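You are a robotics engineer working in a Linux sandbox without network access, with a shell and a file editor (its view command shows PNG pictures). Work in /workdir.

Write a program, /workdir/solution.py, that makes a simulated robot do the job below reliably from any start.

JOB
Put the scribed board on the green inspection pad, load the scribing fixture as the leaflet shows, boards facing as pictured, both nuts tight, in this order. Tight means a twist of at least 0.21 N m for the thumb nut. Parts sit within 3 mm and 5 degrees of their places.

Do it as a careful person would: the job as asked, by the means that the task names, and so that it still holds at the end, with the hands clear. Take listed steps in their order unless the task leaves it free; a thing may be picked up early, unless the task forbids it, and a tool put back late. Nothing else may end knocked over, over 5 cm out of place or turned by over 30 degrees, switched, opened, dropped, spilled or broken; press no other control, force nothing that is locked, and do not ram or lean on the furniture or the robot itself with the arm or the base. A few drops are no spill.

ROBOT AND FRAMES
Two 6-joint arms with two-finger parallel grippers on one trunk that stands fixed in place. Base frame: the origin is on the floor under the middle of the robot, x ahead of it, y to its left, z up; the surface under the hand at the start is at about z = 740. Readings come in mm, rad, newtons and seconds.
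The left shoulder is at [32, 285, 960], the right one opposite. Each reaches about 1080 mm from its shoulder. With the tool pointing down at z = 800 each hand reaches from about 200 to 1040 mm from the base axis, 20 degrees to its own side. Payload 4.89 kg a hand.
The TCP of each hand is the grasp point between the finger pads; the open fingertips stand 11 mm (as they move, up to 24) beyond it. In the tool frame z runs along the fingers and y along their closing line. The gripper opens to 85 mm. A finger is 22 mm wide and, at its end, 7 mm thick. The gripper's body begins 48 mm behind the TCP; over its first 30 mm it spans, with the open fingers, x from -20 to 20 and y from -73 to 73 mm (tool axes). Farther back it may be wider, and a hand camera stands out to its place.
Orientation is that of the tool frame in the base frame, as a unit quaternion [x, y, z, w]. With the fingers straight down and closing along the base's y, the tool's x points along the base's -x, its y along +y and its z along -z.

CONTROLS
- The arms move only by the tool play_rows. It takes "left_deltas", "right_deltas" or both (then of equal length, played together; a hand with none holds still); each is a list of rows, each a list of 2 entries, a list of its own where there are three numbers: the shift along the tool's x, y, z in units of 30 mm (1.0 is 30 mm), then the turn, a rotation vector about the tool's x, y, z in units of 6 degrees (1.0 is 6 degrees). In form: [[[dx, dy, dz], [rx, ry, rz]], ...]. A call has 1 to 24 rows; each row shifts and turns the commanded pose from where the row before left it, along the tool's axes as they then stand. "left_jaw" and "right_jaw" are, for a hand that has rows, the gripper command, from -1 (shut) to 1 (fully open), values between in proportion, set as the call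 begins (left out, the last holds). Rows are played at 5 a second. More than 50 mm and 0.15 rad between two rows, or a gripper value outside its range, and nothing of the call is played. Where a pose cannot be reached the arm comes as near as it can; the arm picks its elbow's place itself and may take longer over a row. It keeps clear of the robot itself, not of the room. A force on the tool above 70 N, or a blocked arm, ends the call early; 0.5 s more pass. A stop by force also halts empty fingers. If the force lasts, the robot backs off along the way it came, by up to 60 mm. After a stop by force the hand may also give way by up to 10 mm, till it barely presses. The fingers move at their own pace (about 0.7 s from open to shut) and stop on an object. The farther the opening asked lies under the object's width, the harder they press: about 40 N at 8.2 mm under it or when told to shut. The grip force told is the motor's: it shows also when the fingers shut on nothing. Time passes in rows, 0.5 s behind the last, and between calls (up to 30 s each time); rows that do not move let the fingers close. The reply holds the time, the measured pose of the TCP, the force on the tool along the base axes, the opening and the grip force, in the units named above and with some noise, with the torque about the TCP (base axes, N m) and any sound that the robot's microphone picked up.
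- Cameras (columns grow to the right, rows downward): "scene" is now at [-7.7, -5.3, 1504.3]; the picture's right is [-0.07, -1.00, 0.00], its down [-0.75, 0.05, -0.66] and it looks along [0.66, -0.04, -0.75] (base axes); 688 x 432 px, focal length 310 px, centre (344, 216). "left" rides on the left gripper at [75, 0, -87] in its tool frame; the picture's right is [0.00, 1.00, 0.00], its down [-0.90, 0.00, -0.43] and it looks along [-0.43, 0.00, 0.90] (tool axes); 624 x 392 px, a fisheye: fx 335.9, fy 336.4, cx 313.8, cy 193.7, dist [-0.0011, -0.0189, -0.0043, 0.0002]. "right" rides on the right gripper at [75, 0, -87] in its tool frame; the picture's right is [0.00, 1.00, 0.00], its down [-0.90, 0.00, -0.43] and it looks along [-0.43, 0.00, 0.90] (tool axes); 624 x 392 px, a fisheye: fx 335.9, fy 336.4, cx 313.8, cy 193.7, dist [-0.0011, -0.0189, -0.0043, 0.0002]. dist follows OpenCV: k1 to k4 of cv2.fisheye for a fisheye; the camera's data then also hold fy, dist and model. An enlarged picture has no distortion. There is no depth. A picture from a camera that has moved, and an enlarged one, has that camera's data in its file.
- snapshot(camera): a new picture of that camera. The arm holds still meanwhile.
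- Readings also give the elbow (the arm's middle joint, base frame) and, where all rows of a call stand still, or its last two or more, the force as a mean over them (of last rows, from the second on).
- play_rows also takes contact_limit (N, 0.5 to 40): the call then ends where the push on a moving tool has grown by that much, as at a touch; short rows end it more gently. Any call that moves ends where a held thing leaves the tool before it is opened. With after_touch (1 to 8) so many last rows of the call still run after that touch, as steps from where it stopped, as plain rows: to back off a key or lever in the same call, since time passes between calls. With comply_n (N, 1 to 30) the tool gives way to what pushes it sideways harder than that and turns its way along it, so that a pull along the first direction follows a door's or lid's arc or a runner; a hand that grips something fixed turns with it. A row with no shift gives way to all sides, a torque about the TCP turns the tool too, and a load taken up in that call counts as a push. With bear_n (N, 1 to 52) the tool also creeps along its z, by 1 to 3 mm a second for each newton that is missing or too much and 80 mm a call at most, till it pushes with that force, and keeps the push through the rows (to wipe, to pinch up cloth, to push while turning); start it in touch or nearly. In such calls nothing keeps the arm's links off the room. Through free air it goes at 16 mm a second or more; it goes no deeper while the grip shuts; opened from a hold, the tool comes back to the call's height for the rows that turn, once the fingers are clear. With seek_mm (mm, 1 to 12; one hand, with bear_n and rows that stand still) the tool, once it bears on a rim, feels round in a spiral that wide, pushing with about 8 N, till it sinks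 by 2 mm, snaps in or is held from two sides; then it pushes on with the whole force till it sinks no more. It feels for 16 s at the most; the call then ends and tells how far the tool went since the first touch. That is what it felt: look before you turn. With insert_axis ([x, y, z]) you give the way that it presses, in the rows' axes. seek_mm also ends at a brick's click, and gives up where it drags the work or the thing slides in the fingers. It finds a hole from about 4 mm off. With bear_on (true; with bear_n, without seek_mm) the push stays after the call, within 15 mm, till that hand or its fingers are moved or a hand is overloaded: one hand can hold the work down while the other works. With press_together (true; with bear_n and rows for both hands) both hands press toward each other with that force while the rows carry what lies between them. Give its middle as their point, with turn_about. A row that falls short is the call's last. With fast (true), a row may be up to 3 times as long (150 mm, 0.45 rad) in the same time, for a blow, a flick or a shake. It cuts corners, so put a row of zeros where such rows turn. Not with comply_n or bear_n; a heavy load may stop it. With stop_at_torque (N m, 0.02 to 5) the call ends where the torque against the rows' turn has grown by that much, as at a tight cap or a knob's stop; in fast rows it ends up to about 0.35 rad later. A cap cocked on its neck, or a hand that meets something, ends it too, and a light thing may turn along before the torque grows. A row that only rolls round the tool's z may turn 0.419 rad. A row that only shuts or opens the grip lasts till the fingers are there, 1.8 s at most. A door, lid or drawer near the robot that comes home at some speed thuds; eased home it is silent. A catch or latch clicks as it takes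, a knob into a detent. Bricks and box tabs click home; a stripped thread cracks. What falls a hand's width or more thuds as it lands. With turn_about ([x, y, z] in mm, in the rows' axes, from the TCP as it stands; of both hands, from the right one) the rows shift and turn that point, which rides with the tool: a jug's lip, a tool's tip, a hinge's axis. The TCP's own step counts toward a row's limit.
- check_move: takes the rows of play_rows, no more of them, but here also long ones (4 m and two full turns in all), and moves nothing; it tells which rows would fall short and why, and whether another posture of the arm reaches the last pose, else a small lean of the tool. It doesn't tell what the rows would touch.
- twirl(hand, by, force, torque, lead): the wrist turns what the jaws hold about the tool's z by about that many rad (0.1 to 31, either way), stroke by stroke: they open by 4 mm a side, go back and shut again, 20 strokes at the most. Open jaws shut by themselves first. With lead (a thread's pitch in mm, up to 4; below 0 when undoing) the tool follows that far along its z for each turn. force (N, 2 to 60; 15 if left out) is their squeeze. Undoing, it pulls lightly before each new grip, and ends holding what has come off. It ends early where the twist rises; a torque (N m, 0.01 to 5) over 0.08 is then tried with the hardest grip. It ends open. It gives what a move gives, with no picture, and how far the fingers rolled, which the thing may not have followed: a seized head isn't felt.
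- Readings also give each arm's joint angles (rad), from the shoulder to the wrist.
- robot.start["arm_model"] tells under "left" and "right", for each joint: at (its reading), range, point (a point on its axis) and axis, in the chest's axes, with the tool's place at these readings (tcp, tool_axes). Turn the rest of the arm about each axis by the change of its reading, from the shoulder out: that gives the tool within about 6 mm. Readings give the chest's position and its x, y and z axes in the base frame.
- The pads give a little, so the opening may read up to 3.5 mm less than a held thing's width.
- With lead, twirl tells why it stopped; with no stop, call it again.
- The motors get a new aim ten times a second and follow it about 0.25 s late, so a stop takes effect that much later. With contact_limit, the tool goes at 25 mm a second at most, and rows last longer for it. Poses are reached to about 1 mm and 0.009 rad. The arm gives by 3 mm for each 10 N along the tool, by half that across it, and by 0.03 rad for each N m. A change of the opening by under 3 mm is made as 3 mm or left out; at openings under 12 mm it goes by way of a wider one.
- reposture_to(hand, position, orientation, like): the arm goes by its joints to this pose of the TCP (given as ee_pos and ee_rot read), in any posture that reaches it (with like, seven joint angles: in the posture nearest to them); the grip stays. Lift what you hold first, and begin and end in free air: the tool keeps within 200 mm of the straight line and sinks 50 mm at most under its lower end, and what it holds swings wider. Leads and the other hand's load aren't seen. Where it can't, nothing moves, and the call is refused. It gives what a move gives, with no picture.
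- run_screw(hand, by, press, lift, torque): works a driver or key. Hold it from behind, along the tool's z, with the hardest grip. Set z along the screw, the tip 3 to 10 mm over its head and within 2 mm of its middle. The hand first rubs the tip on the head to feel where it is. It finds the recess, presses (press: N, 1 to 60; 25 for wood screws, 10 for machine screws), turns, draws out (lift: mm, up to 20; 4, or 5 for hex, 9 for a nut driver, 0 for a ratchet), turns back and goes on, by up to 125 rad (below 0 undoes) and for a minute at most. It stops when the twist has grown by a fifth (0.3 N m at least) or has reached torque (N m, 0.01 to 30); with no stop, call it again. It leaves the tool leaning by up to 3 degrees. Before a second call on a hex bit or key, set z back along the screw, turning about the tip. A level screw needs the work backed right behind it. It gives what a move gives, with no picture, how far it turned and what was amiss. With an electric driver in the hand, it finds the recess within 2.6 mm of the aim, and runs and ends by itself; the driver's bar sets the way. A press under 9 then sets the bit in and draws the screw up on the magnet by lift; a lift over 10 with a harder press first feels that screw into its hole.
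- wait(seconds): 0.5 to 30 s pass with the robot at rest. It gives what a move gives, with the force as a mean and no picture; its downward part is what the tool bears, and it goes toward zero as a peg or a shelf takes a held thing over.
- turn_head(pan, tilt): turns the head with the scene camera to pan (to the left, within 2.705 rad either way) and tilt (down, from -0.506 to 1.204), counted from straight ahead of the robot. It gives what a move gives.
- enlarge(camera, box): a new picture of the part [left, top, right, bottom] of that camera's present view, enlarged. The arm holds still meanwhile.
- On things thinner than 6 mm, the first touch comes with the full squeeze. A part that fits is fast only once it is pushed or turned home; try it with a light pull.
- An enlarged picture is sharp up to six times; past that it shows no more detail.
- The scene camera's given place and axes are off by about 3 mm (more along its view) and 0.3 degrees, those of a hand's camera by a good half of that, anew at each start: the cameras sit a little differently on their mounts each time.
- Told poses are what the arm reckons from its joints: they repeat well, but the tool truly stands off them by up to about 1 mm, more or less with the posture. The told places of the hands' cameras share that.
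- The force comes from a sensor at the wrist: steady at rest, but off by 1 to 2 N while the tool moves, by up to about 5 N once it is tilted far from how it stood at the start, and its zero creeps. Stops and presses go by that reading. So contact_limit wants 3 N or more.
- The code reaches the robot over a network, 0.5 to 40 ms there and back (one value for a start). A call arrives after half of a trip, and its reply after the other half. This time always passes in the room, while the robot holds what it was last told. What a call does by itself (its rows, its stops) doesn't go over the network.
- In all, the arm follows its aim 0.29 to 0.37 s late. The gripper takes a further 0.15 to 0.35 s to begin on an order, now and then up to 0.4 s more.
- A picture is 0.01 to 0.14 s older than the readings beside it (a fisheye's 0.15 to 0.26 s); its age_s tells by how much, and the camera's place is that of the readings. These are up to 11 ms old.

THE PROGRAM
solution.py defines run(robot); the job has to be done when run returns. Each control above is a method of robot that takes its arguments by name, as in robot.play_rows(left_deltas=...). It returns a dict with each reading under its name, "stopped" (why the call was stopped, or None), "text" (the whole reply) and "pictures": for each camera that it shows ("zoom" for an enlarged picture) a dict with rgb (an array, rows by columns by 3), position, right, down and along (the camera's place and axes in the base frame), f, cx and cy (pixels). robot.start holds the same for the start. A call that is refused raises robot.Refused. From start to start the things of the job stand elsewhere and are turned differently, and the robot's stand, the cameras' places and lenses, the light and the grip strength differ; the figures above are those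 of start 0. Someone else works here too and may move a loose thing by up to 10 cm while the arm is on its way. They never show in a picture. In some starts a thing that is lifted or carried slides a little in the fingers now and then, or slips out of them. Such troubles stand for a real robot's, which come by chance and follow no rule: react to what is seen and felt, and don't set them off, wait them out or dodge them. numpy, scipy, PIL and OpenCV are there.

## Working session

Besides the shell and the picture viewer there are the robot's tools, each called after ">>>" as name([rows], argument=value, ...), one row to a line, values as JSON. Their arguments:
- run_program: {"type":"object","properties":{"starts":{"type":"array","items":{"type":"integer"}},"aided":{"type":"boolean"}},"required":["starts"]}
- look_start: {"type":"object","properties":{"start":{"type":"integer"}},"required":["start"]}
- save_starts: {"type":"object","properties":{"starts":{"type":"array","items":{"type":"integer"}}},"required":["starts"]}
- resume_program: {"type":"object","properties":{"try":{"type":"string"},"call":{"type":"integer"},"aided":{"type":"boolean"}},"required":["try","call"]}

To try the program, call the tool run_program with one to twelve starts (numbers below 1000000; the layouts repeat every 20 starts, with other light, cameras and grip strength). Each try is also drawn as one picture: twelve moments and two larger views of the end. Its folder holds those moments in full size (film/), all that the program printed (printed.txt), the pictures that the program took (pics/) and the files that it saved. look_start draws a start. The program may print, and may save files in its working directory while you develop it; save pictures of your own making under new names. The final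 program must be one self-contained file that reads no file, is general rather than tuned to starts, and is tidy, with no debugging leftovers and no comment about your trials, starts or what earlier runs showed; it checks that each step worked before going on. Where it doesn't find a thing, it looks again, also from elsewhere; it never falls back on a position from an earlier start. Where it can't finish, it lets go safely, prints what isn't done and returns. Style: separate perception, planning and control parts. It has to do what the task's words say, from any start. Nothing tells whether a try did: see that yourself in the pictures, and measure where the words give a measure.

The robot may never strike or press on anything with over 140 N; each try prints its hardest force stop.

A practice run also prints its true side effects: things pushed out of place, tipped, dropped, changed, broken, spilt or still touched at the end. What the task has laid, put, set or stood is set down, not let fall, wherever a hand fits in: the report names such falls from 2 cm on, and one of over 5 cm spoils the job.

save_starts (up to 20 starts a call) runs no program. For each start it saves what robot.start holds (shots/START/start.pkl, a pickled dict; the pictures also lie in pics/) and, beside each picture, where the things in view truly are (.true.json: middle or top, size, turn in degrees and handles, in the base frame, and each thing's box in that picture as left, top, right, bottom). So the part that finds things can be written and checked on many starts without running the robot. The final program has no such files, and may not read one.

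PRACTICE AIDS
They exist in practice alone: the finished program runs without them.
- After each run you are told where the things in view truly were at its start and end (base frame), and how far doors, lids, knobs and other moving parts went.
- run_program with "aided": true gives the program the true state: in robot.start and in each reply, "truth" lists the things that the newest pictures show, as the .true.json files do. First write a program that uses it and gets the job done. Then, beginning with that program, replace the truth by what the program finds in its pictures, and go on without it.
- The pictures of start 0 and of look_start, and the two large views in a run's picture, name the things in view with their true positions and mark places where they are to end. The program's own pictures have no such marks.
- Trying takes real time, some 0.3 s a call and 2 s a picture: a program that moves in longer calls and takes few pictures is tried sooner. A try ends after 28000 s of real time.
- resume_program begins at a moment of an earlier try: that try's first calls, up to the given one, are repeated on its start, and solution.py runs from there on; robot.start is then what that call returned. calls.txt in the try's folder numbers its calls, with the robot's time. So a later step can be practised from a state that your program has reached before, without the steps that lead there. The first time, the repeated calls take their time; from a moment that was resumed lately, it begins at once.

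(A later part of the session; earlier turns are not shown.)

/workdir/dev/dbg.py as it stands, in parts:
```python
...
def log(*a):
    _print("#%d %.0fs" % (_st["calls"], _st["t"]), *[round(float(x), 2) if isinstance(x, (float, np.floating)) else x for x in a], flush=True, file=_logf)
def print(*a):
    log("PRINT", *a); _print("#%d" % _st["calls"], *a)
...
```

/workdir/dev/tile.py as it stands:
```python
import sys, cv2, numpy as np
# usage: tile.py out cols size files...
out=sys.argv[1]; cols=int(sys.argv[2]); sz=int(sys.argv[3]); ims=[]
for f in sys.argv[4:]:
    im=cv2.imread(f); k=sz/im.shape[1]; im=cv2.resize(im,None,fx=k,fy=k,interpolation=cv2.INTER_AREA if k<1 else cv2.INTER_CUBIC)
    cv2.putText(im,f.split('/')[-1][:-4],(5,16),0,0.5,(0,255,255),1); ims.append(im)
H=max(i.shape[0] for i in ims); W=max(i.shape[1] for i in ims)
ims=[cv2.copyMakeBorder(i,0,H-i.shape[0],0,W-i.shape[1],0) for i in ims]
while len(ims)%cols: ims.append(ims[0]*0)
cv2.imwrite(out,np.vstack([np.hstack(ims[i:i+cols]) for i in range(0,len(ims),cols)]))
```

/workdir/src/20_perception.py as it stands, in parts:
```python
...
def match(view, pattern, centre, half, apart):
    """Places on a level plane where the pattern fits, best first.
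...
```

>>> run_program(starts=[7,13,17,10], aided=true)

```text
start 7: the program ran to its end; ended at 993 s after 663 calls; force stops 0; side effects: none; picture: runs/021_start7/film.png
truly, at the start (base frame, mm): scribed board middle [679.0, 80.0, 765.0], turned -90.0 degrees; green inspection pad top [565.0, 80.0, 742.0], turned 90.0 degrees; small copper board middle [621.0, 441.0, 759.0], turned -62.0 degrees; small copper board middle [649.0, 384.0, 759.0], turned 114.0 degrees; small copper board middle [677.0, 326.0, 759.0], turned -67.0 degrees; small copper board middle [556.0, 410.0, 759.0], turned 119.0 degrees; small copper board middle [584.0, 352.0, 759.0], turned -63.0 degrees; small copper board middle [612.0, 295.0, 759.0], turned 113.0 degrees; window mask middle [805.0, -306.0, 755.0], turned 90.0 degrees; locating pin middle [522.0, -81.0, 766.0], turned 75.0 degrees; locating pin middle [511.0, -125.0, 766.0], turned 75.0 degrees; thumb nut middle [694.0, -78.0, 747.0], turned -117.0 degrees; thumb nut middle [673.0, -297.0, 747.0], turned -16.0 degrees; pin holder middle [504.0, -151.0, 748.0], turned -105.0 degrees; feed plate middle [617.0, 368.0, 749.0], turned -64.0 degrees
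truly, at the end (base frame, mm): scribed board middle [565.0, 80.0, 743.0], turned 91.0 degrees; green inspection pad top [565.0, 80.0, 742.0], turned 90.0 degrees; small copper board middle [679.0, 144.0, 765.0], turned -90.0 degrees; small copper board middle [751.0, 80.0, 765.0], turned -90.0 degrees; small copper board middle [679.0, 80.0, 765.0], turned -90.0 degrees; small copper board middle [751.0, 16.0, 765.0], turned -90.0 degrees; small copper board middle [751.0, 144.0, 765.0], turned -90.0 degrees; small copper board middle [679.0, 16.0, 765.0], turned -90.0 degrees; window mask middle [805.0, -306.0, 755.0], turned 90.0 degrees; locating pin middle [522.0, -81.0, 766.0], turned 75.0 degrees; locating pin middle [626.0, 150.0, 745.0], turned -10.0 degrees; thumb nut middle [694.0, -78.0, 747.0], turned -117.0 degrees; thumb nut middle [673.0, -297.0, 747.0], turned -16.0 degrees; feed plate middle [616.0, 367.0, 749.0], turned -64.0 degrees; pin holder middle [504.0, -151.0, 748.0], turned -105.0 degrees; red board pack middle [625.0, -670.0, 750.0], turned -94.0 degrees
#84 Trying again: forced drop of scribed board
#176 Trying again: forced drop of copper board
#284 Trying again: forced drop of copper board
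#309 Trying again: the copper board is not between the fingers
#365 Trying again: the copper board is not between the fingers
#385 Trying again: the copper board is no longer where it was
#413 Trying again: forced drop of copper board
#437 Trying again: the copper board is not between the fingers
#505 Trying again: forced drop of locating pin
#524 Trying again: the locating pin is no longer where it was
#544 Trying again: the locating pin is no longer where it was
#569 Trying again: the locating pin is not between the fingers
#591 Trying again: the fingers do not get down to the locating pin
#614 Trying again: the fingers do not get down to the locating pin
#637 Trying again: the fingers do not get down to the locating pin
#662 Trying again: the fingers do not get down to the locating pin
#662 Stopped: the fingers do not get down to the locating pin. Not done: two pins in the bushes; the mask on the pins; both nuts tight; a last look at the scribed board.

start 13: the program ran to its end; ended at 1071 s after 722 calls; force stops 0; side effects: none; picture: runs/021_start13/film.png
truly, at the start (base frame, mm): scribed board middle [679.0, 30.0, 765.0], turned -90.0 degrees; green inspection pad top [565.0, 30.0, 742.0], turned 90.0 degrees; small copper board middle [689.0, 389.0, 759.0], turned -69.0 degrees; small copper board middle [710.0, 328.0, 759.0], turned 107.0 degrees; small copper board middle [730.0, 267.0, 759.0], turned -74.0 degrees; small copper board middle [621.0, 366.0, 759.0], turned 112.0 degrees; small copper board middle [641.0, 305.0, 759.0], turned -70.0 degrees; small copper board middle [662.0, 245.0, 759.0], turned 106.0 degrees; window mask middle [816.0, -341.0, 755.0], turned -174.0 degrees; locating pin middle [528.0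, -167.0, 766.0], turned 72.0 degrees; locating pin middle [514.0, -210.0, 766.0], turned 72.0 degrees; thumb nut middle [669.0, -132.0, 747.0], turned 172.0 degrees; thumb nut middle [438.0, -255.0, 747.0], turned -148.0 degrees; pin holder middle [506.0, -236.0, 748.0], turned -108.0 degrees; feed plate middle [676.0, 317.0, 749.0], turned -71.0 degrees; leaflet middle [935.0, 61.0, 873.0], turned -92.0 degrees
truly, at the end (base frame, mm): scribed board middle [565.0, 30.0, 743.0], turned -90.0 degrees; green inspection pad top [565.0, 30.0, 742.0], turned 90.0 degrees; small copper board middle [679.0, 30.0, 765.0], turned -90.0 degrees; small copper board middle [679.0, 94.0, 765.0], turned -90.0 degrees; small copper board middle [679.0, -34.0, 765.0], turned -90.0 degrees; small copper board middle [751.0, -34.0, 765.0], turned -90.0 degrees; small copper board middle [751.0, 30.0, 765.0], turned -90.0 degrees; small copper board middle [751.0, 94.0, 765.0], turned -90.0 degrees; window mask middle [816.0, -341.0, 755.0], turned -174.0 degrees; locating pin middle [663.0, 143.0, 776.0], turned 73.0 degrees; locating pin middle [459.0, -79.0, 762.0], turned -34.0 degrees; thumb nut middle [669.0, -132.0, 747.0], turned 172.0 degrees; thumb nut middle [438.0, -255.0, 747.0], turned -148.0 degrees; pin holder middle [506.0, -236.0, 748.0], turned -108.0 degrees; feed plate middle [676.0, 317.0, 749.0], turned -71.0 degrees; red board pack middle [625.0, -720.0, 750.0], turned -94.0 degrees
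truly, parts that move: brown mailer left inner wall turns from 90 (shut) to 0 (open) degrees: 0 at the start, 0 to 0 on the way, 0 at the end; brown mailer left wall top turns from 90 (shut) to 0 (open) degrees: 0 at the start, 0 to 0 on the way, 0 at the end; brown mailer left front ear turns from 90 (shut) to 0 (open) degrees: -0 at the start, -0 to -0 on the way, -0 at the end
#204 Trying again: forced drop of copper board
#317 Trying again: forced drop of copper board
#344 Trying again: the left hand did not arrive: stopped in row 3 (left hand): the held thing left the tool; the commanded pose is now the measured one
#414 Trying again: forced drop of locating pin
#462 Trying again: the locating pin is no longer where it was
#592 Trying again: the locating pin is no longer where it was
#617 Trying again: the locating pin is not between the fingers
#641 Trying again: the locating pin is not between the fingers
#661 Trying again: the locating pin is no longer where it was
#681 Trying again: the locating pin is no longer where it was
#701 Trying again: the locating pin is no longer where it was
#721 Trying again: the locating pin is no longer where it was
#721 Stopped: the locating pin is no longer where it was. Not done: two pins in the bushes; the mask on the pins; both nuts tight; a last look at the scribed board.

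start 17: the program ran to its end; ended at 1008 s after 677 calls; force stops 0; side effects: none; picture: runs/021_start17/film.png
truly, at the start (base frame, mm): scribed board middle [679.0, 30.0, 765.0], turned -90.0 degrees; green inspection pad top [565.0, 30.0, 742.0], turned 90.0 degrees; small copper board middle [757.0, 416.0, 759.0], turned -106.0 degrees; small copper board middle [738.0, 355.0, 759.0], turned 70.0 degrees; small copper board middle [718.0, 294.0, 759.0], turned -111.0 degrees; small copper board middle [689.0, 438.0, 759.0], turned 75.0 degrees; small copper board middle [669.0, 377.0, 759.0], turned -107.0 degrees; small copper board middle [649.0, 316.0, 759.0], turned 69.0 degrees; window mask middle [847.0, -331.0, 755.0], turned 138.0 degrees; locating pin middle [620.0, -172.0, 766.0], turned 102.0 degrees; locating pin middle [630.0, -216.0, 766.0], turned 102.0 degrees; thumb nut middle [538.0, -170.0, 747.0], turned 89.0 degrees; thumb nut middle [604.0, -56.0, 747.0], turned -163.0 degrees; pin holder middle [635.0, -242.0, 748.0], turned -78.0 degrees; feed plate middle [703.0, 366.0, 749.0], turned -108.0 degrees; leaflet middle [936.0, 84.0, 873.0], turned -90.0 degrees
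truly, at the end (base frame, mm): scribed board middle [565.0, 29.0, 743.0], turned -90.0 degrees; green inspection pad top [565.0, 30.0, 742.0], turned 90.0 degrees; small copper board middle [751.0, 30.0, 765.0], turned -90.0 degrees; small copper board middle [679.0, 30.0, 765.0], turned -90.0 degrees; small copper board middle [679.0, -34.0, 765.0], turned -90.0 degrees; small copper board middle [679.0, 94.0, 765.0], turned -90.0 degrees; small copper board middle [751.0, -34.0, 765.0], turned -90.0 degrees; small copper board middle [751.0, 94.0, 765.0], turned -90.0 degrees; window mask middle [847.0, -331.0, 755.0], turned 138.0 degrees; locating pin middle [663.0, 143.0, 776.0], turned 102.0 degrees; locating pin middle [540.0, -259.0, 762.0], turned -65.0 degrees; thumb nut middle [538.0, -170.0, 747.0], turned 89.0 degrees; thumb nut middle [604.0, -56.0, 747.0], turned -163.0 degrees; feed plate middle [703.0, 366.0, 749.0], turned -108.0 degrees; pin holder middle [635.0, -242.0, 748.0], turned -78.0 degrees; red board pack middle [625.0, -720.0, 750.0], turned -94.0 degrees
truly, parts that move: brown mailer left inner wall turns from 90 (shut) to 0 (open) degrees: 0 at the start, 0 to 0 on the way, 0 at the end; brown mailer left wall top turns from 90 (shut) to 0 (open) degrees: 0 at the start, 0 to 0 on the way, 0 at the end; brown mailer left front ear turns from 90 (shut) to 0 (open) degrees: -0 at the start, -0 to -0 on the way, -0 at the end
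#174 Trying again: forced drop of copper board
#289 Trying again: forced drop of copper board
#356 Trying again: forced drop of locating pin
#376 Trying again: the locating pin is no longer where it was
#424 Trying again: the locating pin is no longer where it was
#444 Trying again: the locating pin is no longer where it was
#464 Trying again: the locating pin is no longer where it was
#489 Trying again: the locating pin is not between the fingers
#509 Trying again: the locating pin is no longer where it was
#631 Trying again: the locating pin is not between the fingers
#651 Trying again: the right hand did not arrive: out of reach
#676 Trying again: the locating pin is not between the fingers
#676 Stopped: the locating pin is not between the fingers. Not done: two pins in the bushes; the mask on the pins; both nuts tight; a last look at the scribed board.

start 10: the program ran to its end; ended at 1910 s after 1268 calls; force stops 0; side effects: none; picture: runs/021_start10/film.png
truly, at the start (base frame, mm): scribed board middle [679.0, 30.0, 765.0], turned -90.0 degrees; green inspection pad top [565.0, 30.0, 742.0], turned 90.0 degrees; small copper board middle [722.0, 425.0, 759.0], turned -118.0 degrees; small copper board middle [690.0, 370.0, 759.0], turned 58.0 degrees; small copper board middle [658.0, 315.0, 759.0], turned -123.0 degrees; small copper board middle [660.0, 461.0, 759.0], turned 63.0 degrees; small copper board middle [628.0, 406.0, 759.0], turned -119.0 degrees; small copper board middle [595.0, 351.0, 759.0], turned 57.0 degrees; window mask middle [810.0, -341.0, 755.0], turned 51.0 degrees; locating pin middle [482.0, -154.0, 766.0], turned 93.0 degrees; locating pin middle [484.0, -198.0, 766.0], turned 93.0 degrees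; thumb nut middle [554.0, -222.0, 747.0], turned 100.0 degrees; thumb nut middle [520.0, -154.0, 747.0], turned 130.0 degrees; feed plate middle [659.0, 388.0, 749.0], turned -120.0 degrees; pin holder middle [486.0, -225.0, 748.0], turned -87.0 degrees
truly, at the end (base frame, mm): scribed board middle [565.0, 30.0, 743.0], turned -91.0 degrees; green inspection pad top [565.0, 30.0, 742.0], turned 90.0 degrees; small copper board middle [679.0, -34.0, 765.0], turned -90.0 degrees; small copper board middle [679.0, 94.0, 765.0], turned -90.0 degrees; small copper board middle [751.0, 94.0, 765.0], turned -90.0 degrees; small copper board middle [679.0, 30.0, 765.0], turned -90.0 degrees; small copper board middle [751.0, 30.0, 765.0], turned -90.0 degrees; small copper board middle [751.0, -34.0, 765.0], turned -90.0 degrees; window mask middle [810.0, -341.0, 755.0], turned 51.0 degrees; locating pin middle [663.0, 143.0, 776.0], turned 92.0 degrees; locating pin middle [543.0, -86.0, 762.0], turned 117.0 degrees; thumb nut middle [554.0, -222.0, 747.0], turned 100.0 degrees; thumb nut middle [520.0, -154.0, 747.0], turned 130.0 degrees; feed plate middle [659.0, 388.0, 749.0], turned -120.0 degrees; pin holder middle [486.0, -225.0, 748.0], turned -87.0 degrees; red board pack middle [625.0, -720.0, 750.0], turned -94.0 degrees
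truly, parts that move: brown mailer left inner wall turns from 90 (shut) to 0 (open) degrees: 0 at the start, 0 to 0 on the way, 0 at the end; brown mailer left wall top turns from 90 (shut) to 0 (open) degrees: 0 at the start, 0 to 0 on the way, 0 at the end; brown mailer left back ear turns from 90 (shut) to 0 (open) degrees: 0 at the start, 0 to 0 on the way, 0 at the end; brown mailer left lid wing turns from 90 (shut) to 0 (open) degrees: 0 at the start, 0 to 0 on the way, 0 at the end
#203 Trying again: forced drop of copper board
#222 Trying again: the left hand did not arrive: stopped in row 12 (left hand): the arm was blocked (forearm on something outside); the commanded pose is now the measured one
#247 Trying again: the copper board is not between the fingers
#266 Trying again: the left hand did not arrive: stopped in row 12 (left hand): the arm was blocked (forearm on something outside); the commanded pose is now the measured one
#291 Trying again: the copper board is not between the fingers
#348 Trying again: forced drop of copper board
#443 Trying again: forced drop of locating pin
#591 Trying again: the locating pin is not between the fingers
#619 Trying again: the locating pin is not between the fingers
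#735 Trying again: the locating pin is not between the fingers
#862 Trying again: the locating pin is not between the fingers
#901 Trying again: the locating pin is not between the fingers
#1023 Trying again: the locating pin is no longer where it was
#1143 Trying again: the locating pin is not between the fingers
#1267 Trying again: the locating pin is not between the fingers
#1267 Stopped: the locating pin is not between the fingers. Not done: two pins in the bushes; the mask on the pins; both nuts tight; a last look at the scribed board.
```

```bash
cd /workdir && cat > dev/show.py <<'EOF'
import sys,re
run,a,b=sys.argv[1],int(sys.argv[2]),int(sys.argv[3]); w=int(sys.argv[4]) if len(sys.argv)>4 else 220
for l in open('/workdir/runs/%s/log.txt'%run):
    m=re.match(r'#(\d+) \d+s (.*)',l)
    if not m or not a<=int(m[1])<=b or 'checkpoint' in l: continue
    t=m[2]
    if t.startswith('recognise'):
        fits=[f for f in re.findall(r"'(.*?)'",t) if float(f.split()[-1])>0.3]
        if not fits and 'holder' in t: continue
        t=t.split("['")[0].split('[]')[0]+'; '.join(fits)
    if t.startswith('standing []'): continue
    t=re.sub(r'(\d\.\d)\d',r'\1',t) if not t.startswith(('recognise','standing','measure')) else re.sub(r'(\d\d\.\d)\d',r'\1',t)
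    print('#'+m[1],t[:w])
EOF
python3 dev/show.py 021_start7 500 615; python3 dev/show.py 021_start13 412 500
```

```text
#503 measure pin [509.9 -125.6 806.8|-0.1 0.0 -0.0] rel [0.10 -0.67 0.34|-0.1 0.0 -0.0] [0.78] tool [-0.59 -0.54 -3.66|-0.1 -0.3 -0.0] open 10.1
#505 DROPPED [662.8 192.8 837.7|0.1 0.1 -0.0]
#505 PRINT Trying again: forced drop of locating pin
#510 measure pin None rel None [0.16, 0.16, 0.0, 0.12, 0.11, 0.0, 0.11, 0.11, 0.06] tool None open 24.8
#516 recognise pin [663. 193.] 120.0 [627.6 168.9 732.4|1.1 116.8 76.6] 0.80
#516 recognise holder [663. 193.] 120.0 [747.8 74.6 755.9|0.0 -0.0 -0.0] 0.45; [692.2 141.6 755.9|0.0 0.0 -0.3] 0.31
#516 standing ['[662.8 191.9 838.1|-0.0 0.0 -0.0] 0.24'] [0.0, 0.0, 0.0, 0.0, 0.24, 0.19, 0.22, 0.23, 0.2, 0.23, 0.18, 0.18, 0.19, 0.21, 0.21, 0.21, 0.22, 0.21, 0.21, 0.14, 0.18, 0.17, 0.2, 0.2, 0.2, 0.21, 0.21, 0.21, 0.19, 0
#520 recognise pin [623. 150.] 18 [625.4 172.3 740.6|0.2 89.9 80.0] 0.88
#520 grasp locating pin [625.4 172.3 745.1|0.2 89.9 80.0] -> [609.6 137.1 765.2|27.5 42.0 -89.7] dz 20.1 [10.0, 16.0, 0.0] ov 5.4 cpu 1.7
#524 measure pin None rel None [0.77, 0.56, 0.49, 0.41, 0.59, 0.37, 0.77, 0.6, 0.51, 0.78, 0.53, 0.51, 0.39, 0.39, 0.36, 0.78, 0.78, 0.52, 0.65, 0.64, 0.48, 0.64, 0.65, 0.48, 0.57, 0.57, 0.45] tool None open 15.5
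#524 PRINT Trying again: the locating pin is no longer where it was
#530 measure pin None rel None [0.11, 0.09, 0.07, 0.0, 0.0, 0.0, 0.0, 0.0, 0.0] tool None open 26.9
#536 recognise pin [625. 172.] 120.0 [625.7 170.9 735.6|-1.1 107.6 72.4] 0.71
#540 recognise pin [620. 151.] 18 [623.8 171.8 744.7|0.6 80.6 83.5] 0.71
#540 grasp locating pin [623.8 171.8 744.7|0.6 80.6 83.5] -> [612.0 166.9 763.4|-30.8 31.1 68.6] dz 18.6 [10.0, 16.0, 0.0] ov 7.6 cpu 1.7
#544 measure pin None rel None [0.73, 0.64, 0.73, 0.73, 0.73, 0.73, 0.73, 0.69, 0.73, 0.7, 0.74, 0.7, 0.72, 0.75, 0.72, 0.7, 0.74, 0.7, 0.72, 0.61, 0.72, 0.76, 0.8, 0.75, 0.78, 0.24, 0.29] tool None open 16.0
#544 PRINT Trying again: the locating pin is no longer where it was
#550 measure pin None rel None [0.1, 0.1, 0.09, 0.0, 0.07, 0.0, 0.0, 0.1, 0.0] tool None open 27.3
#556 recognise pin [624. 172.] 120.0 [619.8 170.7 749.8|0.7 72.3 88.6] 0.72
#560 recognise pin [619. 150.] 18 [624.7 172.8 740.7|0.1 91.2 81.6] 0.59
#560 grasp locating pin [624.7 172.8 745.0|0.1 91.2 81.6] -> [610.3 144.5 767.3|-25.9 -26.8 88.6] dz 22.3 [10.0, 16.0, 0.0] ov 4.8 cpu 1.7
#564 measure pin [623.3 171.6 746.0|0.1 89.4 80.3] rel [-1.01 1.18 -1.41|1.3 -1.8 -0.0] [0.81] tool [0.57 0.18 -58.4|48.3 109.0 21.7] open 16.4
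#567 feel True [-1.6 -0.2  4.3] [ 3.2 -3.   0.1]
#569 PRINT Trying again: the locating pin is not between the fingers
#577 measure pin None rel None [0.09, 0.1, 0.07, 0.0, 0.0, 0.0, 0.0, 0.0, 0.0] tool None open 84.8
#581 recognise pin [625. 173.] 120.0 [624.1 169.5 750.5|0.6 73.0 88.8] 0.71
#585 recognise pin [624. 149.] 18 [631.7 171.3 738.8|-0.6 105.2 73.4] 0.81
#585 grasp locating pin [631.7 171.3 738.8|-0.6 105.2 73.4] -> [610.7 145.7 766.0|35.0 23.4 -87.5] dz 27.2 [10.0, 16.0, 0.0] ov 4.6 cpu 2.2
#589 measure pin [633.5 170.0 737.1|-1.6 103.7 70.7] rel [1.79 -2.13 -0.28|2.1 -1.4 -0.0] [0.49, 0.45, 0.47, 0.52, 0.36, 0.55, 0.53, 0.49, 0.54, 0.45, 0.47, 0.45, 0.43, 0.43, 0.42, 0.54, 0.52, 0.29, 0.4, 0.42, 0.44, 0.81] too
#591 feel True [-3.3  1.4   7.1] [ 5.7 -3.5 -0.5]
#591 PRINT Trying again: the fingers do not get down to the locating pin
#597 measure pin None rel None [0.08, 0.09, 0.09, 0.0, 0.0, 0.0, 0.0, 0.0, 0.0] tool None open 26.5
#603 recognise pin [632. 171.] 120.0 [625.0 169.6 748.1|-1.1 74.0 87.3] 0.71; [745.5 205.4 748.0|-1.1 136.4 23.9] 0.54
#607 recognise pin [624. 148.] 18 [630.5 171.5 740.6|0.0 90.7 79.9] 0.84; [604.4 155.3 772.7|-1.8 47.7 106.0] 0.44
#607 grasp locating pin [630.5 171.5 745.0|0.0 90.7 79.9] -> [616.2 148.5 766.9|26.1 -28.7 -106.8] dz 21.9 [10.0, 22.0, 0.0] ov 7.0 cpu 2.1
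#611 measure pin [629.4 169.1 743.6|0.0 91.0 78.9] rel [1.41 0.67 -2.48|1.0 0.4 0.0] [0.55, 0.56, 0.57, 0.4, 0.55, 0.11, 0.58, 0.58, 0.57, 0.57, 0.56, 0.61, 0.12, 0.34, 0.35, 0.59, 0.56, 0.62, 0.74] tool [-45.4 -0.91 -33.3|26
#614 feel True [-2.2  0.3  5.5] [-0.7 -0.4  2.1]
#614 PRINT Trying again: the fingers do not get down to the locating pin
#412 measure pin [513.9 -210.7 806.6|-0.0 0.1 0.2] rel [0.11 0.10 0.09|-0.0 0.1 0.0] [0.86] tool [0.13 -0.44 -4.08|-0.0 -0.0 -0.0] open 9.9
#414 DROPPED [587.7 -34.0 839.5|-0.0 -0.2 0.3]
#414 PRINT Trying again: forced drop of locating pin
#420 measure pin None rel None [0.1, 0.08, 0.1, 0.0, 0.06, 0.0, 0.0, 0.0, 0.0] tool None open 24.3
#426 recognise pin [588. -34.] 120.0 
#426 recognise holder [588. -34.] 120.0 [697.0 30.1 755.9|-0.0 0.0 -0.1] 0.49; [531.9 -153.0 755.9|-0.0 -0.0 72.5] 0.45; [697.4 -35.6 755.9|-0.0 0.0 0.1] 0.44; [678.8 -2.14 756.0|0.0 0.0 90.3] 0.32
#426 standing ['[527.6 -168.3 788.2|-0.0 0.2 -0.0] 0.84', '[587.7 -34.8 837.4|-0.0 0.0 0.3] 0.31', '[527.5 -168.4 788.4|0.0 0.1 -0.0] 0.85'] [0.0, 0.0, 0.0, 0.84, 0.2, 0.27, 0.19, 0.19, 0.31, 0.18, 0.23, 0.27, 0.21, 0.28, 0.3
#426 recognise holder [ 506. -236.] 30 [505.4 -236.9 756.0|0.0 0.0 72.5] 1.00
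#426 grasp locating pin [527.6 -168.3 788.2|0.0 0.0 -0.0] -> [527.6 -168.3 792.4|0.0 0.0 -0.0] dz 4.1 [10.0, 22.0, 0.0] ov -0.0 cpu 0.2
#430 measure pin [527.3 -168.0 788.3|-0.0 0.0 -0.0] rel [-0.30 0.34 0.04|-0.0 0.0 -0.0] [0.89] tool [0.21 0.51 -36.6|0.2 0.0 0.2] open 22.4
#432 feel False [-0.2 -0.3  0.1] [0.3 0.4 0.6]
#436 measure pin [527.2 -168.5 806.8|-0.2 0.1 -0.2] rel [0.11 -0.63 0.48|-0.1 0.1 0.0] [0.83] tool [0.32 -0.56 -3.71|0.0 0.1 0.0] open 9.9
#438 measure pin [663.9 141.6 823.2|-0.2 0.1 -0.2] rel [0.04 -0.27 0.55|0.0 0.1 -0.0] [0.74] tool [0.36 -0.84 -3.16|0.0 0.1 0.0] open 9.9
#442 feel True [-0.2 -0.2  2.5] [0.3 0.5 0.8]
#444 measure pin [663.0 141.7 799.1|-0.3 0.3 -0.3] rel [0.07 0.36 -0.26|0.0 0.1 -0.0] [0.81] tool [0.43 -0.48 -3.41|0.1 0.2 0.0] open 9.9
#448 measure pin [663.2 141.7 798.6|0.0 0.0 -0.0] rel [0.07 0.16 0.21|-0.0 0.0 -0.0] [0.85] tool [0.91 -0.10 -33.5|0.4 -0.1 0.3] open 21.1
#454 recognise pin [ 552. -151.] 120.0 [589.0 -37.4 746.9|-0.3 100.3 59.1] 0.76
#454 recognise holder [ 552. -151.] 120.0 [505.6 -237.0 756.2|0.0 0.0 72.5] 1.00; [535.8 -141.1 756.0|-0.0 0.0 72.5] 0.39
#454 standing ['[484.1 -305.4 788.1|-0.0 0.0 0.0] 0.05', '[513.8 -211.3 788.2|0.0 -0.0 0.0] 0.10', '[526.9 -168.4 787.9|0.0 -0.2 -0.0] 0.16'] [0.0, 0.05, 0.1, 0.16]
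#458 recognise pin [578. -56.] 18 [590.2 -36.3 748.4|-1.0 73.5 67.2] 0.77
#458 grasp locating pin [590.2 -36.3 748.4|-1.0 73.5 67.2] -> [586.3 -45.1 768.9|-0.8 28.5 67.6] dz 20.5 [10.0, 22.0, 0.0] ov -0.0 cpu 1.0
#462 measure pin None rel None [0.51, 0.57, 0.53, 0.25, 0.24, 0.26, 0.47, 0.4, 0.45, 0.57, 0.61, 0.56, 0.25, 0.27, 0.31, 0.47, 0.52, 0.46, 0.55, 0.61, 0.65, 0.28, 0.28, 0.24, 0.54, 0.55, 0.54] tool None open 21.8
#462 PRINT Trying again: the locating pin is no longer where it was
#468 measure pin None rel None [0.08, 0.07, 0.1, 0.09, 0.08, 0.12, 0.06, 0.06, 0.1] tool None open 32.3
#474 recognise pin [590. -36.] 120.0 [587.4 -37.5 752.5|-0.9 70.4 66.7] 0.73
#474 recognise holder [590. -36.] 120.0 [538.3 -133.6 756.0|0.0 0.0 72.6] 0.35
#478 recognise pin [580. -57.] 18 [591.3 -35.8 744.3|0.0 88.8 63.6] 0.65
#478 grasp locating pin [591.3 -35.8 746.8|0.0 88.8 63.6] -> [578.0 -62.5 766.9|-0.0 46.2 -116.4] dz 20.0 [10.0, 22.0, 0.0] ov -0.0 cpu 0.4
#483 measure pin [591.2 -34.9 747.3|0.0 88.8 64.4] rel [-0.47 0.49 0.79|-0.8 0.0 0.0] [0.76] tool [8.58 -1.26 -50.7|1.2 134.9 -178.5] open 22.4
#485 feel False [ 0.3 -0.1 -0.5] [ 1.1 -0.3  2.4]
#493 feel True [-0.0  0.2  11.4] [0.5 1.9 2.6]
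```

```bash
cd /workdir && python3 dev/show.py 021_start13 493 645 200 | cut -c1-200; cd runs; python3 ../dev/tile.py ../out/t.jpg 4 420 021_start7/d520_r0_pin.jpg 021_start7/d520_r1_pin.jpg 021_start7/d524_m_pin.jpg 021_start7/d564_m_pin.jpg 021_start13/d458_r0_pin.jpg 021_start13/d458_r1_pin.jpg 021_start13/d462_m_pin.jpg 021_start13/d483_m_pin.jpg
```

```text
#493 feel True [-0.0  0.2  11.4] [0.5 1.9 2.6]
#502 recognise pin [460. -80.] 120.0 
#502 recognise holder [460. -80.] 120.0 [517.4 -199.9 755.9|0.0 -0.0 72.1] 0.63
#502 standing ['[509.4 -225.7 788.1|-0.0 -0.0 0.0] 0.15', '[525.7 -174.1 787.8|0.0 0.0 0.0] 0.21'] [0.15, 0.18, 0.21, 0.0]
#506 recognise pin [ 506. -237.] 120.0 
#506 recognise holder [ 506. -237.] 120.0 [505.7 -237.0 756.0|-0.0 0.0 72.5] 1.00; [536.0 -141.3 756.0|-0.0 0.0 72.3] 0.41; [475.0 -334.6 756.1|-0.0 -0.0 72.5] 0.41
#506 standing ['[513.9 -211.2 788.0|0.0 -0.0 0.0] 0.06', '[527.6 -168.1 788.3|-0.1 -0.0 0.0] 0.13'] [0.0, 0.0, 0.06, 0.13]
#512 survey [715.0 28.6 764.3|0.0 0.0 -0.0] {'holder0': [509.0, -232.0]}
#516 recognise pin [ 509. -232.] 120.0 
#516 recognise holder [ 509. -232.] 120.0 [506.1 -236.5 755.9|0.0 -0.0 72.4] 1.00; [474.4 -336.7 755.9|-0.0 0.0 72.4] 0.42; [535.8 -142.6 755.9|-0.0 -0.0 72.4] 0.42
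#516 standing ['[514.3 -210.7 787.9|-0.0 -0.0 0.0] 0.06', '[527.7 -168.0 787.7|0.0 0.0 0.0] 0.15'] [0.0, 0.0, 0.06, 0.15]
#520 recognise pin [430. -40.] 120.0 
#520 standing ['[527.9 -167.8 787.9|0.1 -0.0 0.0] 0.08'] [0.0, 0.0, 0.0, 0.08]
#524 recognise pin [ 430. -200.] 120.0 [543.6 -142.4 750.9|-2.8 131.9 -2.9] 0.69
#524 recognise holder [ 430. -200.] 120.0 [505.7 -237.2 756.1|0.0 0.0 72.6] 1.00
#524 standing ['[497.7 -263.1 788.2|-0.0 -0.0 -0.0] 0.31', '[483.8 -305.7 787.8|0.0 0.0 0.0] 0.15', '[513.9 -211.3 788.2|0.0 -0.0 -0.0] 0.20', '[526.9 -168.5 787.7|-0.0 0.0 0.0] 0.19'] [0.31, 0.15, 0.
#524 recognise holder [ 506. -237.] 30 [505.7 -237.2 756.1|0.0 0.0 72.6] 1.00
#528 recognise pin [ 527. -142.] 18 
#528 standing ['[526.9 -168.6 788.0|0.2 0.0 -0.0] 0.03'] [0.0, 0.0, 0.0, 0.03]
#532 recognise pin [590. -40.] 120.0 
#532 recognise holder [590. -40.] 120.0 [539.5 -130.2 756.0|0.0 0.0 72.5] 0.34
#536 recognise pin [ 590. -200.] 120.0 [681.5 -124.6 772.9|0.8 42.3 169.6] 0.66
#536 recognise holder [ 590. -200.] 120.0 [505.8 -237.1 755.8|-0.0 0.0 72.5] 1.00; [536.6 -139.9 755.8|-0.0 -0.0 72.5] 0.39
#536 standing ['[484.1 -305.8 787.9|0.0 0.0 0.0] 0.07', '[513.9 -211.9 787.9|-0.0 -0.0 -0.0] 0.29', '[527.5 -168.4 787.7|0.1 -0.1 -0.0] 0.23'] [0.0, 0.07, 0.29, 0.23]
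#536 recognise nut [ 669. -134.] 30 [669.3 -133.2 754.4|-0.4 1.5 0.0] 0.96
#540 recognise pin [ 696. -128.] 18 
#544 recognise pin [430. 120.] 120.0 
#548 recognise pin [590. 120.] 120.0 
#552 recognise pin [ 430. -360.] 120.0 
#552 recognise holder [ 430. -360.] 120.0 [503.8 -241.7 755.9|-0.0 -0.0 72.6] 0.86
#552 standing ['[495.4 -267.2 787.8|0.0 0.0 -0.0] 0.12', '[481.9 -310.3 787.7|0.0 0.0 0.0] 0.12'] [0.12, 0.12, 0.0, 0.0]
#556 recognise pin [750. -40.] 120.0 
#560 recognise pin [ 590. -360.] 120.0 
#560 recognise holder [ 590. -360.] 120.0 [505.0 -239.9 756.2|-0.0 0.0 72.4] 0.91; [474.0 -337.8 756.1|0.0 -0.0 72.4] 0.36
#560 standing ['[513.5 -214.2 788.2|-0.0 -0.2 0.0] 0.07'] [0.0, 0.0, 0.07, 0.0]
#564 recognise pin [ 750. -200.] 120.0 [829.4 -87.7 734.4|3.5 120.4 35.0] 0.57
#568 recognise pin [814. -98.] 18 
#572 recognise pin [750. 120.] 120.0 
#576 recognise pin [ 750. -360.] 120.0 
#580 recognise pin [ 430. -520.] 120.0 [379.7 -562.0 735.5|1.3 101.7 88.8] 0.67; [467.7 -566.2 738.7|-0.0 86.9 0.5] 0.64
#584 recognise pin [ 446. -566.] 18 [472.0 -564.8 744.7|0.0 89.8 -0.0] 0.50; [444.6 -563.3 745.2|0.0 86.9 -0.6] 0.48
#588 recognise pin [ 379. -584.] 18 [379.0 -563.4 741.7|0.0 91.0 89.6] 0.74; [418.2 -562.9 743.7|0.0 90.4 0.0] 0.44; [372.9 -568.5 761.0|2.4 47.3 -11.3] 0.41
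#588 grasp locating pin [379.0 -563.4 745.0|0.0 91.0 89.6] -> [378.8 -592.2 766.1|-0.0 44.0 -90.4] dz 21.1 [10.0, 22.0, 0.0] ov -0.0 cpu 0.4
#592 measure pin None rel None [0.42, 0.41, 0.4, 0.38, 0.36, 0.35, 0.42, 0.42, 0.42, 0.41, 0.41, 0.42, 0.38, 0.39, 0.39, 0.42, 0.42, 0.42, 0.39, 0.39, 0.4, 0.38, 0.36, 0.36, 0.4, 0.41, 0.41] tool None
#592 PRINT Trying again: the locating pin is no longer where it was
#598 measure pin None rel None [0.07, 0.08, 0.11, 0.08, 0.07, 0.11, 0.11, 0.0, 0.1] tool None open 32.6
#604 recognise pin [ 379. -563.] 120.0 [376.3 -565.0 753.6|-1.7 74.1 93.7] 0.87; [518.9 -564.5 750.9|-0.0 93.1 -0.2] 0.68; [366.2 -578.9 794.8|-0.8 70.0 -3.5] 0.62
#608 recognise pin [ 378. -586.] 18 [378.7 -563.5 742.1|-0.0 91.5 89.4] 0.62; [418.5 -562.7 743.4|-0.1 86.5 1.0] 0.43
#608 grasp locating pin [378.7 -563.5 745.0|-0.0 91.5 89.4] -> [378.6 -573.6 765.9|-0.0 46.5 89.4] dz 20.9 [10.0, 22.0, 0.0] ov -0.0 cpu 0.5
#612 measure pin [380.9 -562.1 745.2|-0.0 91.3 89.7] rel [-0.24 -2.24 1.44|-0.3 -0.2 0.0] [0.39, 0.19, 0.39, 0.44, 0.09, 0.47, 0.41, 0.41, 0.41, 0.4, 0.4, 0.42, 0.47, 0.29, 0.44, 0.39, 0.39, 0.39, 0.4
#615 feel False [-0.0 -0.1 -0.2] [-0.5  0.5 -0.6]
#617 PRINT Trying again: the locating pin is not between the fingers
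#625 measure pin None rel None [0.07, 0.09, 0.12, 0.08, 0.08, 0.13, 0.05, 0.07, 0.1] tool None open 85.1
#629 recognise pin [ 379. -564.] 120.0 [375.7 -565.0 755.1|-0.8 69.1 96.5] 0.88; [516.8 -565.4 744.6|0.0 92.1 0.2] 0.77; [365.7 -577.5 789.1|0.8 73.1 -1.6] 0.62
#633 recognise pin [ 378. -585.] 18 [378.8 -563.7 742.4|-0.0 91.7 89.2] 0.82; [420.5 -563.2 743.7|0.0 91.8 0.4] 0.48; [377.4 -567.9 753.9|-0.2 62.6 -9.7] 0.44
#633 grasp locating pin [378.8 -563.7 745.0|-0.0 91.7 89.2] -> [375.0 -598.4 764.8|11.9 57.6 -84.9] dz 19.8 [10.0, 22.0, 0.0] ov -0.0 cpu 0.7
#637 measure pin [379.3 -563.9 746.4|-0.0 91.6 89.5] rel [-1.41 -0.49 -0.24|-0.3 -0.1 0.0] [0.41, 0.4, 0.31, 0.35, 0.31, 0.38, 0.39, 0.36, 0.31, 0.43, 0.43, 0.38, 0.38, 0.38, 0.35, 0.39, 0.39, 0.33, 0
#639 feel False [ 0.0  0.1 -0.4] [ 1.8 -1.4  2.4]
#641 PRINT Trying again: the locating pin is not between the fingers
```

View /workdir/out/t.jpg

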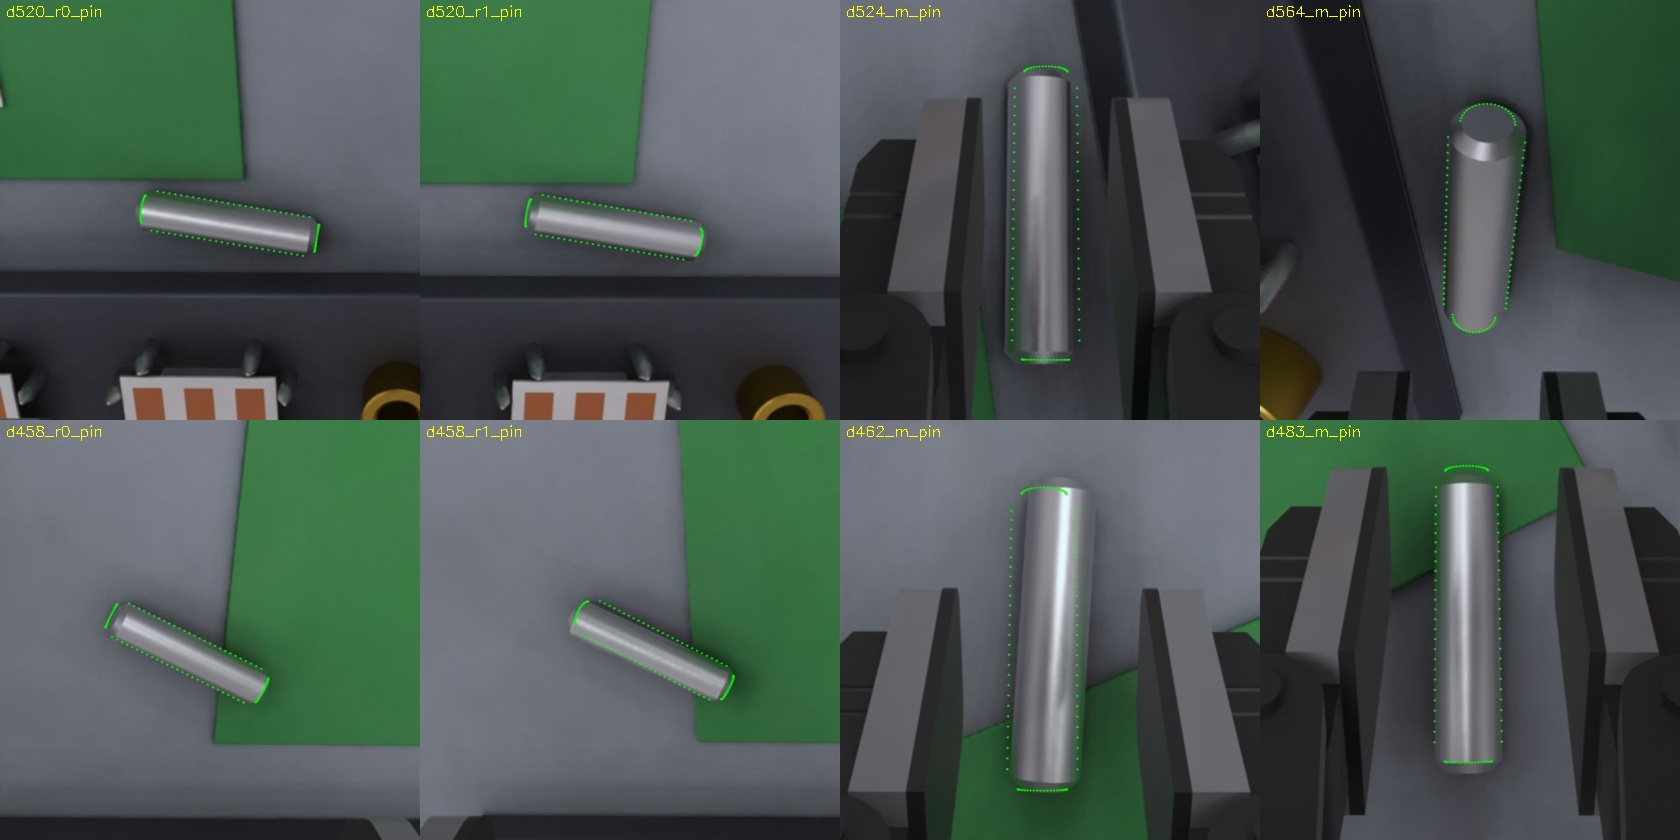

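```bash
cd /workdir && python3 dev/show.py 021_start10 200 292 200 | cut -c1-200;  python3 dev/show.py 021_start7 282 440 200 | cut -c1-200; cd runs; python3 ../dev/tile.py ../out/t.jpg 4 420 021_start13/d580_r0_pin.jpg 021_start13/d588_r0_pin.jpg 021_start13/d524_r0_pin.jpg 021_start13/d426_r0_pin.jpg 021_start13/d426_r1_pin.jpg 021_start13/d502_r0_pin.jpg 021_start13/d536_r0_pin.jpg  021_start13/d564_r0_pin.jpg
```

```text
#201 measure board [722.0 426.1 777.7|0.8 -0.4 -28.1] rel [0.08 0.22 0.28|0.8 -0.4 -0.2] [1.0] tool [0.53 0.27 -15.5|0.8 -0.4 0.0] open 38.1
#203 DROPPED [714.6 350.1 801.4|0.5 -0.4 -23.3]
#203 PRINT Trying again: forced drop of copper board
#209 measure board None rel None [0.0, 0.12] tool None open 52.8
#215 recognise board [715. 350.] 120.0 [659.9 462.2 758.3|-0.5 -0.3 153.2] 1.00; [721.3 381.4 755.1|-21.1 -0.2 -37.0] 1.00; [691.6 382.9 762.0|5.0 28.9 58.8] 0.37; [680.1 399.1 755.3|22.0 -0.4 145.9] 
#219 recognise board [721. 381.] 18 [720.8 381.4 756.7|-21.1 -1.2 -37.4] 0.86
#219 grasp copper board [720.8 381.4 756.7|-21.1 -1.2 -37.4] -> [724.7 387.2 777.2|-1.3 46.1 52.3] dz 20.4 [54.0, 66.0, 0.0] ov -0.0 cpu 0.2
#222 STOP stopped in row 12 (left hand): the arm was blocked (forearm on something outside); the commanded pose is now the measured one [721.5, 378.1, 853.9] [470.7, -430.6, 1039.6]
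#222 PRINT Trying again: the left hand did not arrive: stopped in row 12 (left hand): the arm was blocked (forearm on something outside); the commanded pose is now the measured one
#228 measure board None rel None [0.0, 0.12] tool None open 76.8
#234 recognise board [721. 381.] 120.0 [659.9 461.5 759.3|-0.2 -0.0 153.1] 1.00; [721.0 381.1 756.1|-21.1 -0.1 -37.0] 1.00; [680.2 398.9 756.0|21.9 -2.0 145.4] 0.33
#238 recognise board [721. 381.] 18 [720.5 381.6 757.1|-21.4 -0.1 -37.0] 1.00
#238 grasp copper board [720.5 381.6 757.1|-21.4 -0.1 -37.0] -> [724.1 386.4 777.9|0.1 3.6 -127.0] dz 20.8 [54.0, 66.0, 0.0] ov -0.0 cpu 0.3
#242 measure board [720.5 381.2 756.7|-21.4 -0.2 -37.0] rel [0.25 -0.20 -0.49|0.0 -0.1 -0.0] [1.0] tool [10.6 -0.10 -39.8|-25.2 -0.1 89.9] open 66.0
#245 feel False [ 0.0 -0.0  0.5 ] [-0.1 -0.6  0.6]
#246 STOP stopped in row 1 (left hand): the held thing left the tool; the commanded pose is now the measured one [724.5, 385.9, 779.5] [470.6, -430.7, 1039.5]
#247 PRINT Trying again: the copper board is not between the fingers
#253 measure board None rel None [0.11, 0.11] tool None open 60.3
#259 recognise board [721. 382.] 120.0 [659.7 461.2 760.3|0.2 -0.3 153.2] 1.00; [713.6 383.6 757.9|-18.1 -4.0 -42.4] 1.00
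#263 recognise board [714. 383.] 18 [713.9 384.1 757.4|-18.0 -4.4 -42.4] 1.00
#263 grasp copper board [713.9 384.1 757.4|-18.0 -4.4 -42.4] -> [716.6 389.4 778.2|-4.7 42.9 46.5] dz 20.7 [54.0, 66.0, 0.0] ov -0.0 cpu 0.3
#266 STOP stopped in row 12 (left hand): the arm was blocked (forearm on something outside); the commanded pose is now the measured one [713.1, 382.0, 852.7] [470.7, -430.7, 1039.4]
#266 PRINT Trying again: the left hand did not arrive: stopped in row 12 (left hand): the arm was blocked (forearm on something outside); the commanded pose is now the measured one
#272 measure board None rel None [0.0, 0.0] tool None open 77.1
#278 recognise board [714. 384.] 120.0 [659.9 461.1 759.8|-0.0 -0.5 153.3] 1.00; [714.0 383.3 757.2|-17.9 -4.2 -42.4] 1.00; [683.7 410.1 754.2|17.8 3.6 138.7] 0.34
#282 recognise board [714. 383.] 18 [713.6 384.1 757.4|-18.0 -4.8 -42.7] 0.89
#282 grasp copper board [713.6 384.1 757.4|-18.0 -4.8 -42.7] -> [712.9 386.0 779.8|4.7 6.9 -131.7] dz 22.3 [54.0, 66.0, 0.0] ov -0.0 cpu 0.4
#286 measure board [713.4 383.7 757.6|-18.1 -4.2 -42.3] rel [0.14 -0.47 0.03|-0.0 0.5 0.5] [1.0] tool [7.45 1.04 -42.9|-24.9 0.8 90.6] open 66.0
#289 feel False [-0.    0.8  0.2] [ 0.  -0.2  0.1]
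#290 STOP stopped in row 1 (left hand): the held thing left the tool; the commanded pose is now the measured one [712.9, 385.8, 780.7] [470.8, -430.6, 1039.3]
#291 PRINT Trying again: the copper board is not between the fingers
#282 measure board [676.7 326.4 777.7|0.7 -0.1 22.8] rel [0.39 0.02 0.33|0.8 -0.2 -0.1] [1.0] tool [0.15 0.25 -14.5|0.5 -0.2 -0.1] open 38.0
#284 DROPPED [677.1 212.7 795.2|0.6 -0.1 12.3]
#284 PRINT Trying again: forced drop of copper board
#290 measure board None rel None [0.0, 0.0] tool None open 52.7
#296 recognise board [677. 213.] 120.0 [677.5 250.9 744.1|-7.6 -0.5 17.5] 1.00; [751.2 143.8 764.6|-0.1 -0.0 0.2] 0.99; [750.2 107.5 790.4|4.6 -10.0 97.9] 0.44; [577.8 97.4 776.1|28.9 39.9 -165.3] 0.3
#300 recognise board [678. 251.] 18 [677.8 250.6 743.4|-8.0 -0.5 17.5] 0.81
#300 grasp copper board [677.8 250.6 743.4|-8.0 -0.5 17.5] -> [676.2 254.9 764.5|0.5 17.0 -72.4] dz 21.0 [54.0, 66.0, 0.0] ov -0.0 cpu 0.4
#304 measure board [678.0 250.5 744.9|-8.3 -0.2 17.5] rel [0.20 -0.31 1.43|-0.3 0.4 -0.0] [1.0] tool [14.5 -0.48 -33.0|-25.2 0.6 89.8] open 66.4
#307 feel False [-0.0 -0.3 -0.1 ] [-0.3  0.7  0.9]
#309 PRINT Trying again: the copper board is not between the fingers
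#315 measure board None rel None [0.0, 0.0] tool None open 60.9
#321 recognise board [678. 251.] 120.0 [750.8 143.9 765.4|0.2 0.1 0.1] 1.00; [675.7 250.3 744.6|-1.4 -4.5 17.5] 1.00
#325 recognise board [676. 250.] 18 [675.8 250.3 745.1|-1.3 -4.4 17.5] 0.89
#325 grasp copper board [675.8 250.3 744.0|-1.3 -4.4 17.5] -> [673.3 252.7 765.4|-4.5 26.2 106.5] dz 21.3 [54.0, 66.0, 1.0] ov 0.0 cpu 0.4
#329 measure board [675.6 250.2 744.7|-1.3 -4.5 17.5] rel [-0.19 -0.02 0.74|-0.0 -0.1 0.1] [1.0] tool [14.5 -0.52 -36.0|25.0 -0.3 -89.7] open 65.9
#331 feel False [-0.3  0.1 -0.9] [-0.9  1.5 -1. ]
#332 feel True [0.1  0.0 1.3] [-1.4  1.4 -0.1]
#336 measure board [676.1 249.2 760.3|-2.3 -4.0 17.6] rel [0.24 -0.45 -0.16|-1.1 0.6 0.1] [1.0] tool [5.79 0.40 -20.4|23.9 -0.2 -89.6] open 54.0
#338 measure board [679.3 79.8 780.5|-0.5 0.1 0.1] rel [0.48 -0.14 -0.09|-0.2 0.1 0.0] [1.0] tool [5.70 -0.08 -20.5|23.8 -0.1 -89.5] open 54.0
#340 feel True [ 0.1 -0.3  1.3] [-0.9  1.1 -0.3]
#342 measure board [678.9 79.8 766.3|-0.1 0.2 0.1] rel [-0.11 0.09 0.33|-0.1 0.0 -0.0] [1.0] tool [5.66 0.03 -20.2|23.7 -0.0 -89.5] open 54.0
#347 measure board [678.7 80.1 765.8|0.1 -0.1 0.1] rel [-0.15 -0.04 -0.37|0.1 -0.2 0.1] [1.0] tool [-0.27 0.22 -60.4|0.2 -0.4 0.1] open 65.5
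#353 recognise board [627. 419.] 120.0 [627.3 419.8 756.4|18.7 0.9 23.9] 1.00
#357 recognise board [627. 420.] 18 [628.2 419.4 754.5|17.9 0.5 24.0] 0.95
#357 grasp copper board [628.2 419.4 755.9|17.9 0.5 24.0] -> [631.8 411.8 775.9|0.4 7.1 114.1] dz 19.9 [54.0, 66.0, 0.0] ov -0.0 cpu 0.2
#361 measure board [627.2 419.4 756.4|18.4 0.6 24.0] rel [-0.93 0.52 0.30|0.5 0.2 -0.0] [1.0] tool [14.0 1.31 -38.4|25.5 0.2 -89.7] open 66.4
#363 feel False [ 0.2 -0.2  0.7] [-0.5  1.2  0. ]
#365 PRINT Trying again: the copper board is not between the fingers
#371 measure board None rel None [0.0, 0.12] tool None open 62.8
#377 recognise board [628. 419.] 120.0 [626.5 418.9 756.9|19.5 0.5 24.5] 1.00
#381 recognise board [626. 419.] 18 [627.0 418.8 755.9|19.0 0.0 24.5] 1.00
#381 grasp copper board [627.0 418.8 755.9|19.0 0.0 24.5] -> [627.5 417.8 773.8|0.0 26.0 114.6] dz 17.9 [54.0, 66.0, 0.0] ov -0.0 cpu 0.3
#385 measure board None rel None [0.0, 0.03] tool None open 66.4
#385 PRINT Trying again: the copper board is no longer where it was
#391 measure board None rel None [0.0, 0.13] tool None open 77.3
#397 recognise board [627. 419.] 120.0 [610.8 398.5 749.5|0.2 0.6 35.4] 1.00
#397 grasp copper board [610.8 398.5 749.5|0.0 0.0 35.4] -> [607.0 403.7 770.2|-0.0 45.0 125.4] dz 20.6 [54.0, 66.0, 1.0] ov 0.3 cpu 0.4
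#402 measure board [610.4 398.2 749.9|0.0 0.0 35.5] rel [-0.49 -0.01 0.33|0.0 0.0 0.1] [1.0] tool [19.6 0.58 -28.5|45.0 -0.0 -90.1] open 66.4
#406 feel False [-0.2  0.5 -0.4] [-1.2  2.5 -1.8]
#407 feel True [-0.1  0.3  1.5] [-1.3  2.6 -0.9]
#411 measure board [610.7 397.4 765.6|0.0 0.0 35.6] rel [0.23 0.06 -0.21|0.0 0.0 0.1] [1.0] tool [9.11 0.18 -19.8|45.0 -0.1 -89.9] open 54.0
#413 DROPPED [620.7 360.9 795.0|-0.0 0.1 30.6]
#413 PRINT Trying again: forced drop of copper board
#419 measure board None rel None [0.0, 0.12] tool None open 68.9
#425 recognise board [621. 361.] 120.0 [611.8 391.8 754.3|-16.7 0.5 28.6] 1.00
#429 recognise board [612. 392.] 18 [611.6 391.6 755.9|-17.2 0.6 28.6] 1.00
#429 grasp copper board [611.6 391.6 755.9|-17.2 0.6 28.6] -> [607.9 398.9 775.9|-0.6 7.8 -61.6] dz 20.0 [54.0, 66.0, 0.0] ov -0.0 cpu 0.4
#433 measure board [611.9 391.5 755.8|-17.5 0.8 28.5] rel [0.18 -0.26 -0.17|-0.4 0.2 0.0] [1.0] tool [13.8 -0.58 -38.4|-25.6 0.1 90.0] open 66.4
#435 feel False [-0.0 -0.0  0.4] [0.  1.  0.8]
#436 STOP stopped in row 1 (left hand): the held thing left the tool; the commanded pose is now the measured one [608.8, 399.2, 777.1] [471.3, -431.2, 1038.4]
#437 PRINT Trying again: the copper board is not between the fingers
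```

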